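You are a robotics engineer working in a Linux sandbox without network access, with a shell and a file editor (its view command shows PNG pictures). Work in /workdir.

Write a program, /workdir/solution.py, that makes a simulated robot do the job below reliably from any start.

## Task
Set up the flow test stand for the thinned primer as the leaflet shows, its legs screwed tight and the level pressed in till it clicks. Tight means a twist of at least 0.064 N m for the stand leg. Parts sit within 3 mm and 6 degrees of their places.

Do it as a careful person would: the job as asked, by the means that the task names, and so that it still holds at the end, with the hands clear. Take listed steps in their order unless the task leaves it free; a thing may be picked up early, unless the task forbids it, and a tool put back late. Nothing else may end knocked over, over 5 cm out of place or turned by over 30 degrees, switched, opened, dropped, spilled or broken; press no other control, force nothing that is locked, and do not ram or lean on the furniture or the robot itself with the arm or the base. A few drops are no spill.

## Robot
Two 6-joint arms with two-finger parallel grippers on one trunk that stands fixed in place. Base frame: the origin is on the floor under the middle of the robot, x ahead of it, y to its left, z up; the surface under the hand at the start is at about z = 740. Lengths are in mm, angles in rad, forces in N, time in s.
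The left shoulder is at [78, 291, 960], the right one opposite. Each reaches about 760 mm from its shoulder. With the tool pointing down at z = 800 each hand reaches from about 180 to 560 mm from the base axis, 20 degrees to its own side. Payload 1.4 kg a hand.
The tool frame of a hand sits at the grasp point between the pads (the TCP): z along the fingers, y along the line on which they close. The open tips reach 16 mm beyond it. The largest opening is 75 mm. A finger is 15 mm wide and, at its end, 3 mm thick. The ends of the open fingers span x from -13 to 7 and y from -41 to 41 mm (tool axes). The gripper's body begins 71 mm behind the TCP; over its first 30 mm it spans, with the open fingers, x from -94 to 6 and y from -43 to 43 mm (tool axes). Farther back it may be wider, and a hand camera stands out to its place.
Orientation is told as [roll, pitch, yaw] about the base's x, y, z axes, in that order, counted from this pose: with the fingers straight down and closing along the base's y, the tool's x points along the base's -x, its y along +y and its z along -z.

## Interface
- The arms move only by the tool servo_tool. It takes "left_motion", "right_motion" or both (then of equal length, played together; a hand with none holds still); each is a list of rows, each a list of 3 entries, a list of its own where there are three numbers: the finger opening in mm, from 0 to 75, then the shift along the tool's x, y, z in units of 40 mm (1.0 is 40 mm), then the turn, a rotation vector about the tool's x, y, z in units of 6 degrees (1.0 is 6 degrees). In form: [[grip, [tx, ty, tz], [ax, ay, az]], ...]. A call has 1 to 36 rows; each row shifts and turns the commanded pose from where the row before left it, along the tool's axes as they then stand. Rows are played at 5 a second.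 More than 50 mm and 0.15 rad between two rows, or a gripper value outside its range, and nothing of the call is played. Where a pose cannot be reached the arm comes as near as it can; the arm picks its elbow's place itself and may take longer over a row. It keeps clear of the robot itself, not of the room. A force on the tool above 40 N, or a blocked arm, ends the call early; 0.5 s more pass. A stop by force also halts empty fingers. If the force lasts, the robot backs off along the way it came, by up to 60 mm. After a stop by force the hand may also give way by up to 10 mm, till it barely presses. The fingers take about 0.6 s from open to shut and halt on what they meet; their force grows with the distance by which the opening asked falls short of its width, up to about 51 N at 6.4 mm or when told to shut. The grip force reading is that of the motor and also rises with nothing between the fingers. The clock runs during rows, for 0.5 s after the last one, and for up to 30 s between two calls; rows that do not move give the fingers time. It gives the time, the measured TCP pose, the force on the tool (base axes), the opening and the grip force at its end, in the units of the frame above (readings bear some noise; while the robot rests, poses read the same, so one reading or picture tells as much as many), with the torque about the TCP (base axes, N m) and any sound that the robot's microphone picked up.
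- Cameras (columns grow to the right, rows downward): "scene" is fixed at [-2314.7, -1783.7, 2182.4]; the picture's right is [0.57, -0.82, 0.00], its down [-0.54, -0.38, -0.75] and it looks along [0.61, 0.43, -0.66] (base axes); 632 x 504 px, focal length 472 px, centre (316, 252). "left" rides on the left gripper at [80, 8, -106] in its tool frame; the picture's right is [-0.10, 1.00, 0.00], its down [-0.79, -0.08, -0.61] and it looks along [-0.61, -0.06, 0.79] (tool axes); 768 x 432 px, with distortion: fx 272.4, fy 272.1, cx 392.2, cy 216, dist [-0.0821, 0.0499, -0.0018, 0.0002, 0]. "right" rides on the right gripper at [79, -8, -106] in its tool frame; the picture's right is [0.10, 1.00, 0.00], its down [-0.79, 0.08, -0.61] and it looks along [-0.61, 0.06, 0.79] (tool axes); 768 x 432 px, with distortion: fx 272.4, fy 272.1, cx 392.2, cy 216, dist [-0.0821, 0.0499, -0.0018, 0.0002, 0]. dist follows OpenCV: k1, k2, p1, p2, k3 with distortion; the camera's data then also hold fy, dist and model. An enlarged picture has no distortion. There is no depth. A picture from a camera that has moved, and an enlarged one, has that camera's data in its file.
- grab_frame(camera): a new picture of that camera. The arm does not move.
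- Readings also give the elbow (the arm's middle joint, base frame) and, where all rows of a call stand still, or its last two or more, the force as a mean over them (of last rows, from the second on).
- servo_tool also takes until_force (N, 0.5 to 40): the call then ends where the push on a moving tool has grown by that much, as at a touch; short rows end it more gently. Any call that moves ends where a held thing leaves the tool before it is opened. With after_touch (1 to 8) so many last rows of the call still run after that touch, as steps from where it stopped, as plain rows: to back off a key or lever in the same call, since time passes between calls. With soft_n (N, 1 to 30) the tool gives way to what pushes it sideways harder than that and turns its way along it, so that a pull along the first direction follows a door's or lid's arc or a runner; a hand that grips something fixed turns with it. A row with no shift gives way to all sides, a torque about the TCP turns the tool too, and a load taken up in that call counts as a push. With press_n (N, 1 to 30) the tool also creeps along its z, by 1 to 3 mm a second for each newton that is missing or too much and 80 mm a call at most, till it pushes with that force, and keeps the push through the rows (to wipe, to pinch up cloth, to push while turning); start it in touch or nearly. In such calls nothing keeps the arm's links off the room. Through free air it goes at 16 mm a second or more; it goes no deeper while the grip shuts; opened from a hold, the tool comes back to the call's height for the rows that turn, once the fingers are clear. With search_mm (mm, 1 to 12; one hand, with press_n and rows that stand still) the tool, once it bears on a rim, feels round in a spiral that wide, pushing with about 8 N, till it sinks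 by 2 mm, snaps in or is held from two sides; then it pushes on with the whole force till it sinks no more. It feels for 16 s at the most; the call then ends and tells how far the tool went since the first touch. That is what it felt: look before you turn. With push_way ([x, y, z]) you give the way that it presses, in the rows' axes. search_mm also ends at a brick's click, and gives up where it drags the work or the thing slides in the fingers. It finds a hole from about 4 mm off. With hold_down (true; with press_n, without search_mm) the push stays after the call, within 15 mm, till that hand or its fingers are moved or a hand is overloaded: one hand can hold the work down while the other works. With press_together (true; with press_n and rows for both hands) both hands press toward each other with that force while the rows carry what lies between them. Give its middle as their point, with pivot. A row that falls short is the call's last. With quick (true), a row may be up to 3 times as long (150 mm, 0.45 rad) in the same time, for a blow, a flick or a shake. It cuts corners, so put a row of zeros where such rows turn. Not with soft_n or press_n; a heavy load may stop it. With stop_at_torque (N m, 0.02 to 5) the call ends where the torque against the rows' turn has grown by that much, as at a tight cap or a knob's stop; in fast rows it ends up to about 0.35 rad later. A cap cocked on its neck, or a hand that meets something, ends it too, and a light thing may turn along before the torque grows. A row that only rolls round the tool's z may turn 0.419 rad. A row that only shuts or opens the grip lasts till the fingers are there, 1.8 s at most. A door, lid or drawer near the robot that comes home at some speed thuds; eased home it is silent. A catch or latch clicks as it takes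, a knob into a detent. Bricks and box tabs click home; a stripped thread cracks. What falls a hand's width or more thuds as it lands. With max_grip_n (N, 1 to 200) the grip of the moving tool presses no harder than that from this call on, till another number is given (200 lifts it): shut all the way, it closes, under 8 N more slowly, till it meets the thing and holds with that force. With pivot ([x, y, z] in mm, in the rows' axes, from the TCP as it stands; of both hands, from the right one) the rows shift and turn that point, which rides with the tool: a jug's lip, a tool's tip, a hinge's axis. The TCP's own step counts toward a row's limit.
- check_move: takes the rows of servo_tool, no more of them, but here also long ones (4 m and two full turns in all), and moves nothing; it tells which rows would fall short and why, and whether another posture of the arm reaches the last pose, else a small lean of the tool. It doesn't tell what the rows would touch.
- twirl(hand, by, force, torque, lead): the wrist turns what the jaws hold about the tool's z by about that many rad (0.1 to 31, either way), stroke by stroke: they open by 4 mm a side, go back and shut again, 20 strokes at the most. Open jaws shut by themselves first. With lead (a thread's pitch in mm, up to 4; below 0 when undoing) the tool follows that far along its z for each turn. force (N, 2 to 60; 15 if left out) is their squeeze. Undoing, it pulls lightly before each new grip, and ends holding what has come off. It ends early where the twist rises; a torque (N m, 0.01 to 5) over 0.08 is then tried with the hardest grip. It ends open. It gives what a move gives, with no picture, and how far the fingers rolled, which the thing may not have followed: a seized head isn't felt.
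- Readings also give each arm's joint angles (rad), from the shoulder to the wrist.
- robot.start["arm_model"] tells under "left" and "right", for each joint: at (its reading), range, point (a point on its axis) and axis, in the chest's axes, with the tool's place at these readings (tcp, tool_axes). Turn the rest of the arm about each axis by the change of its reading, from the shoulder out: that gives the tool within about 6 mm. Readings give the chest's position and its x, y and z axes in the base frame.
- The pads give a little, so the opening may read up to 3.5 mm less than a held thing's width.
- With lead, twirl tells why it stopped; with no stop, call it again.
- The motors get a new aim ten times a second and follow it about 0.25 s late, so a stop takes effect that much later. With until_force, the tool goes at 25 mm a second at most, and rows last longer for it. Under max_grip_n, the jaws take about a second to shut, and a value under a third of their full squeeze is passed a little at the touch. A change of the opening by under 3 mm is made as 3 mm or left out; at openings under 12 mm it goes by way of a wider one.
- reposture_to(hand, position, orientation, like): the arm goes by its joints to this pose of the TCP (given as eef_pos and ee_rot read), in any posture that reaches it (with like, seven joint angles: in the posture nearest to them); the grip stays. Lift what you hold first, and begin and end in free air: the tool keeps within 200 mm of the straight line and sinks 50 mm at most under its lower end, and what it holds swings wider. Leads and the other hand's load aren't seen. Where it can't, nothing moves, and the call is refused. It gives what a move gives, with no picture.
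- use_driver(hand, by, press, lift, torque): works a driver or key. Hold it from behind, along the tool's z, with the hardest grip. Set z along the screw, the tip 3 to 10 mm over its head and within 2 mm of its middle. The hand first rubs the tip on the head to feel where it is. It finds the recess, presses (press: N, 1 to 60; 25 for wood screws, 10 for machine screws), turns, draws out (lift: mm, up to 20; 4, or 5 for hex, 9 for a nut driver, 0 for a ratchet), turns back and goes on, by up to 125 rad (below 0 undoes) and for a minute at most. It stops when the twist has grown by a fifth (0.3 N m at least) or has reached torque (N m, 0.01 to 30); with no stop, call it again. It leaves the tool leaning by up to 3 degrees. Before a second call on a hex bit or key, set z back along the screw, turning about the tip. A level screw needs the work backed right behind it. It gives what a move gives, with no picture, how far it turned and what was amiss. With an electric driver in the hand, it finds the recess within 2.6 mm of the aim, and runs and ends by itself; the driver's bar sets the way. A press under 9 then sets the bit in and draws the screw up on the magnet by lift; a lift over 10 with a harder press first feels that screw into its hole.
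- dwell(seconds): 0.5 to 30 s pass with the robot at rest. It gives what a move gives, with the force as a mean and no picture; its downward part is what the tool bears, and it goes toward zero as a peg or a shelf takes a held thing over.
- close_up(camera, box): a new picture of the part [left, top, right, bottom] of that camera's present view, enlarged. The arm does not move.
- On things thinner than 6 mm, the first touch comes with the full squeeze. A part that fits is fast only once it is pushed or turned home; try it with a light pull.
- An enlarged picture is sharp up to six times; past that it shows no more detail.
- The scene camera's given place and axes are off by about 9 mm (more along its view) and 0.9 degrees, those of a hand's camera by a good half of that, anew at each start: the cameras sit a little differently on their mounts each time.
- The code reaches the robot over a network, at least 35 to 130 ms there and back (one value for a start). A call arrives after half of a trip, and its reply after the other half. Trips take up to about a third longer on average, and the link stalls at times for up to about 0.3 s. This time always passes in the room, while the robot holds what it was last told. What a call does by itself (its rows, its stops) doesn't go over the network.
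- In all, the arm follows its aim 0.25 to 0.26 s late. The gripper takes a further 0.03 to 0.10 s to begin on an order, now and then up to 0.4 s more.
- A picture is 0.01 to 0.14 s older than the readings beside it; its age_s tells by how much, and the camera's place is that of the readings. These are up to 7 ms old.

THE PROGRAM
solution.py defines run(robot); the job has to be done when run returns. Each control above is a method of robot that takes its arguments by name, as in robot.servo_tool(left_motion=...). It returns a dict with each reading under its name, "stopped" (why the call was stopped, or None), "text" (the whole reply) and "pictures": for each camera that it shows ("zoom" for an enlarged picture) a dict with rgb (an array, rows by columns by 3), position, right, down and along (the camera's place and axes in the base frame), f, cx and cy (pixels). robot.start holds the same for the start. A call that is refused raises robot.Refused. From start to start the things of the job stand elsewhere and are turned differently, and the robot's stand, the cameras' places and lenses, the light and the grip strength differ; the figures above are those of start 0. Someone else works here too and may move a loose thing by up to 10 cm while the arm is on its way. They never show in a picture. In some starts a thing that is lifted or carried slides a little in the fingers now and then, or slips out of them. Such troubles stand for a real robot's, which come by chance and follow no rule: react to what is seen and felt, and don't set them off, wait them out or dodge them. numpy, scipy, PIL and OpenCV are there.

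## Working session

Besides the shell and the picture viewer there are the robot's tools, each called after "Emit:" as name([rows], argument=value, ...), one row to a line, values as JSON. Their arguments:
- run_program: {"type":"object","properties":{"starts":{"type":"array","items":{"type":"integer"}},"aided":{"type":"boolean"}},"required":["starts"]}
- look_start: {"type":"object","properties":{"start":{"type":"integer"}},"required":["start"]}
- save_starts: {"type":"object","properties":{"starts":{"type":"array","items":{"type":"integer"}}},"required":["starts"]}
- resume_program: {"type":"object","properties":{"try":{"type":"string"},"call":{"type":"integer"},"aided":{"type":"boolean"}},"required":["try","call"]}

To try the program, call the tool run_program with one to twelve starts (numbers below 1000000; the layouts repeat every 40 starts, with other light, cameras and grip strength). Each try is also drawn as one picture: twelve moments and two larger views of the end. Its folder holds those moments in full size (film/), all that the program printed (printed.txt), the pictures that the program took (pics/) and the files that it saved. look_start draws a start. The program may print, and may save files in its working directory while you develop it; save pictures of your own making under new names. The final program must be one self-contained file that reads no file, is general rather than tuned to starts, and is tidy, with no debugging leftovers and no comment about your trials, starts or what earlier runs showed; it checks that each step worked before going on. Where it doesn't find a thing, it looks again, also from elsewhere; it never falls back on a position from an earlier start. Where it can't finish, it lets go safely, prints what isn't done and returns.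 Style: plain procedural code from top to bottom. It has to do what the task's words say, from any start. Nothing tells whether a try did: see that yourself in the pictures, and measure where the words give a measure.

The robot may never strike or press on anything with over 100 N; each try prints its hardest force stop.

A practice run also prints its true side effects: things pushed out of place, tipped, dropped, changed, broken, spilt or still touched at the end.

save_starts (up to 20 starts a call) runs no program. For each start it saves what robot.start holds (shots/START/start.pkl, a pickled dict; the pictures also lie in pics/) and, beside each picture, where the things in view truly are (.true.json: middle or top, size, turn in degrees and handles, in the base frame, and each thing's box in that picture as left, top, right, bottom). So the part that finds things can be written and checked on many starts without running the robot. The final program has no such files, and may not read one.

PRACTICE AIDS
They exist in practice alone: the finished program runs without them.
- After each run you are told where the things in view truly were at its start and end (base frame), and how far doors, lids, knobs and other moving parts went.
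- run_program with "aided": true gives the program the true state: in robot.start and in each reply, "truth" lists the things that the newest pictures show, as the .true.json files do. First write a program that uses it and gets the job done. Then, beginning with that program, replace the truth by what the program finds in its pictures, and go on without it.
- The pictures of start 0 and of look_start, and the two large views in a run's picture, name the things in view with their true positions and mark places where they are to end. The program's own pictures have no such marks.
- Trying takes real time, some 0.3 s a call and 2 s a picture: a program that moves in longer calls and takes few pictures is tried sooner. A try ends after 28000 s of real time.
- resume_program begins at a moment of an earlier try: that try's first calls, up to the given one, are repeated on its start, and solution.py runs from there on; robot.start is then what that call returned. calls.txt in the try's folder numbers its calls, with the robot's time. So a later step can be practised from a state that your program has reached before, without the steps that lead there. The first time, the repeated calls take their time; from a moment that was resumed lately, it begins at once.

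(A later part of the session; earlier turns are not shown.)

```bash
cd /workdir; cmp solution.py solution_v75.py && echo "final file unchanged"; python3 - <<'E'
import glob,cv2,numpy as np,os
def ids(d): return sorted(int(os.path.basename(f).split('_')[0]) for f in glob.glob(d+'/pics/*_zoom.png'))
def tile(d,i,tag):
    im=cv2.imread('%s/pics/%03d_zoom.png'%(d,i))[::-1,::-1]
    im=np.ascontiguousarray(cv2.resize((255*(im/255)**.7).astype(np.uint8),(304,171),interpolation=cv2.INTER_AREA))
    cv2.putText(im,tag,(4,16),0,.55,(0,0,255),2); return im
rows=[]
T=[]
for d in sorted(glob.glob('runs/075_start*')):
    I=ids(d); F=[i for i in I if i+1 in I and i-1 not in I]
    T.append(tile(d,F[-3],d[-3:]+' end'))
d='runs/075_start135'; I=ids(d); F=[i for i in I if i+1 in I and i-1 not in I and i>20][:10]
T+=[tile(d,i,'135 #%d'%i) for i in F]
d='runs/075_start136'; I=ids(d)
single=[i for i in I if i+1 not in I and i-1 not in I and i>100]
s=[i for i in single if sum(abs(j-i)<16 for j in single)>=5][0]
F=[i for i in I if i+1 in I and i-1 not in I]; k=max(n for n,i in enumerate(F) if i<s)
T+=[tile(d,i,'136 #%d'%i) for i in F[k-1:k+4]]
print(s)
cv2.imwrite('v/a.png',np.vstack([np.hstack(T[i:i+5]) for i in range(0,len(T),5)]))
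E
```

```text
final file unchanged
391
```

View /workdir/v/a.png

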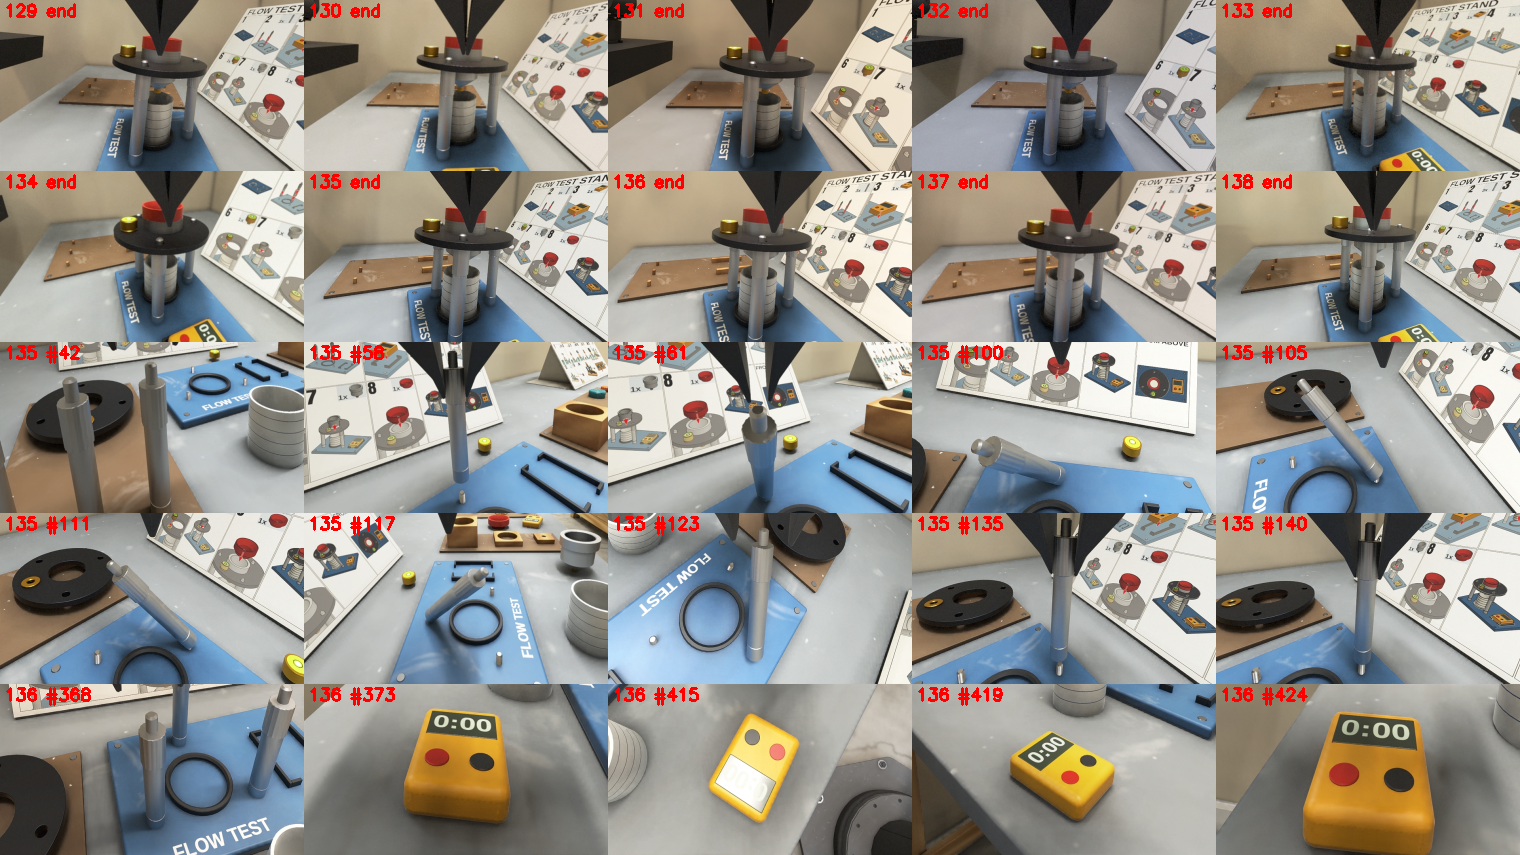

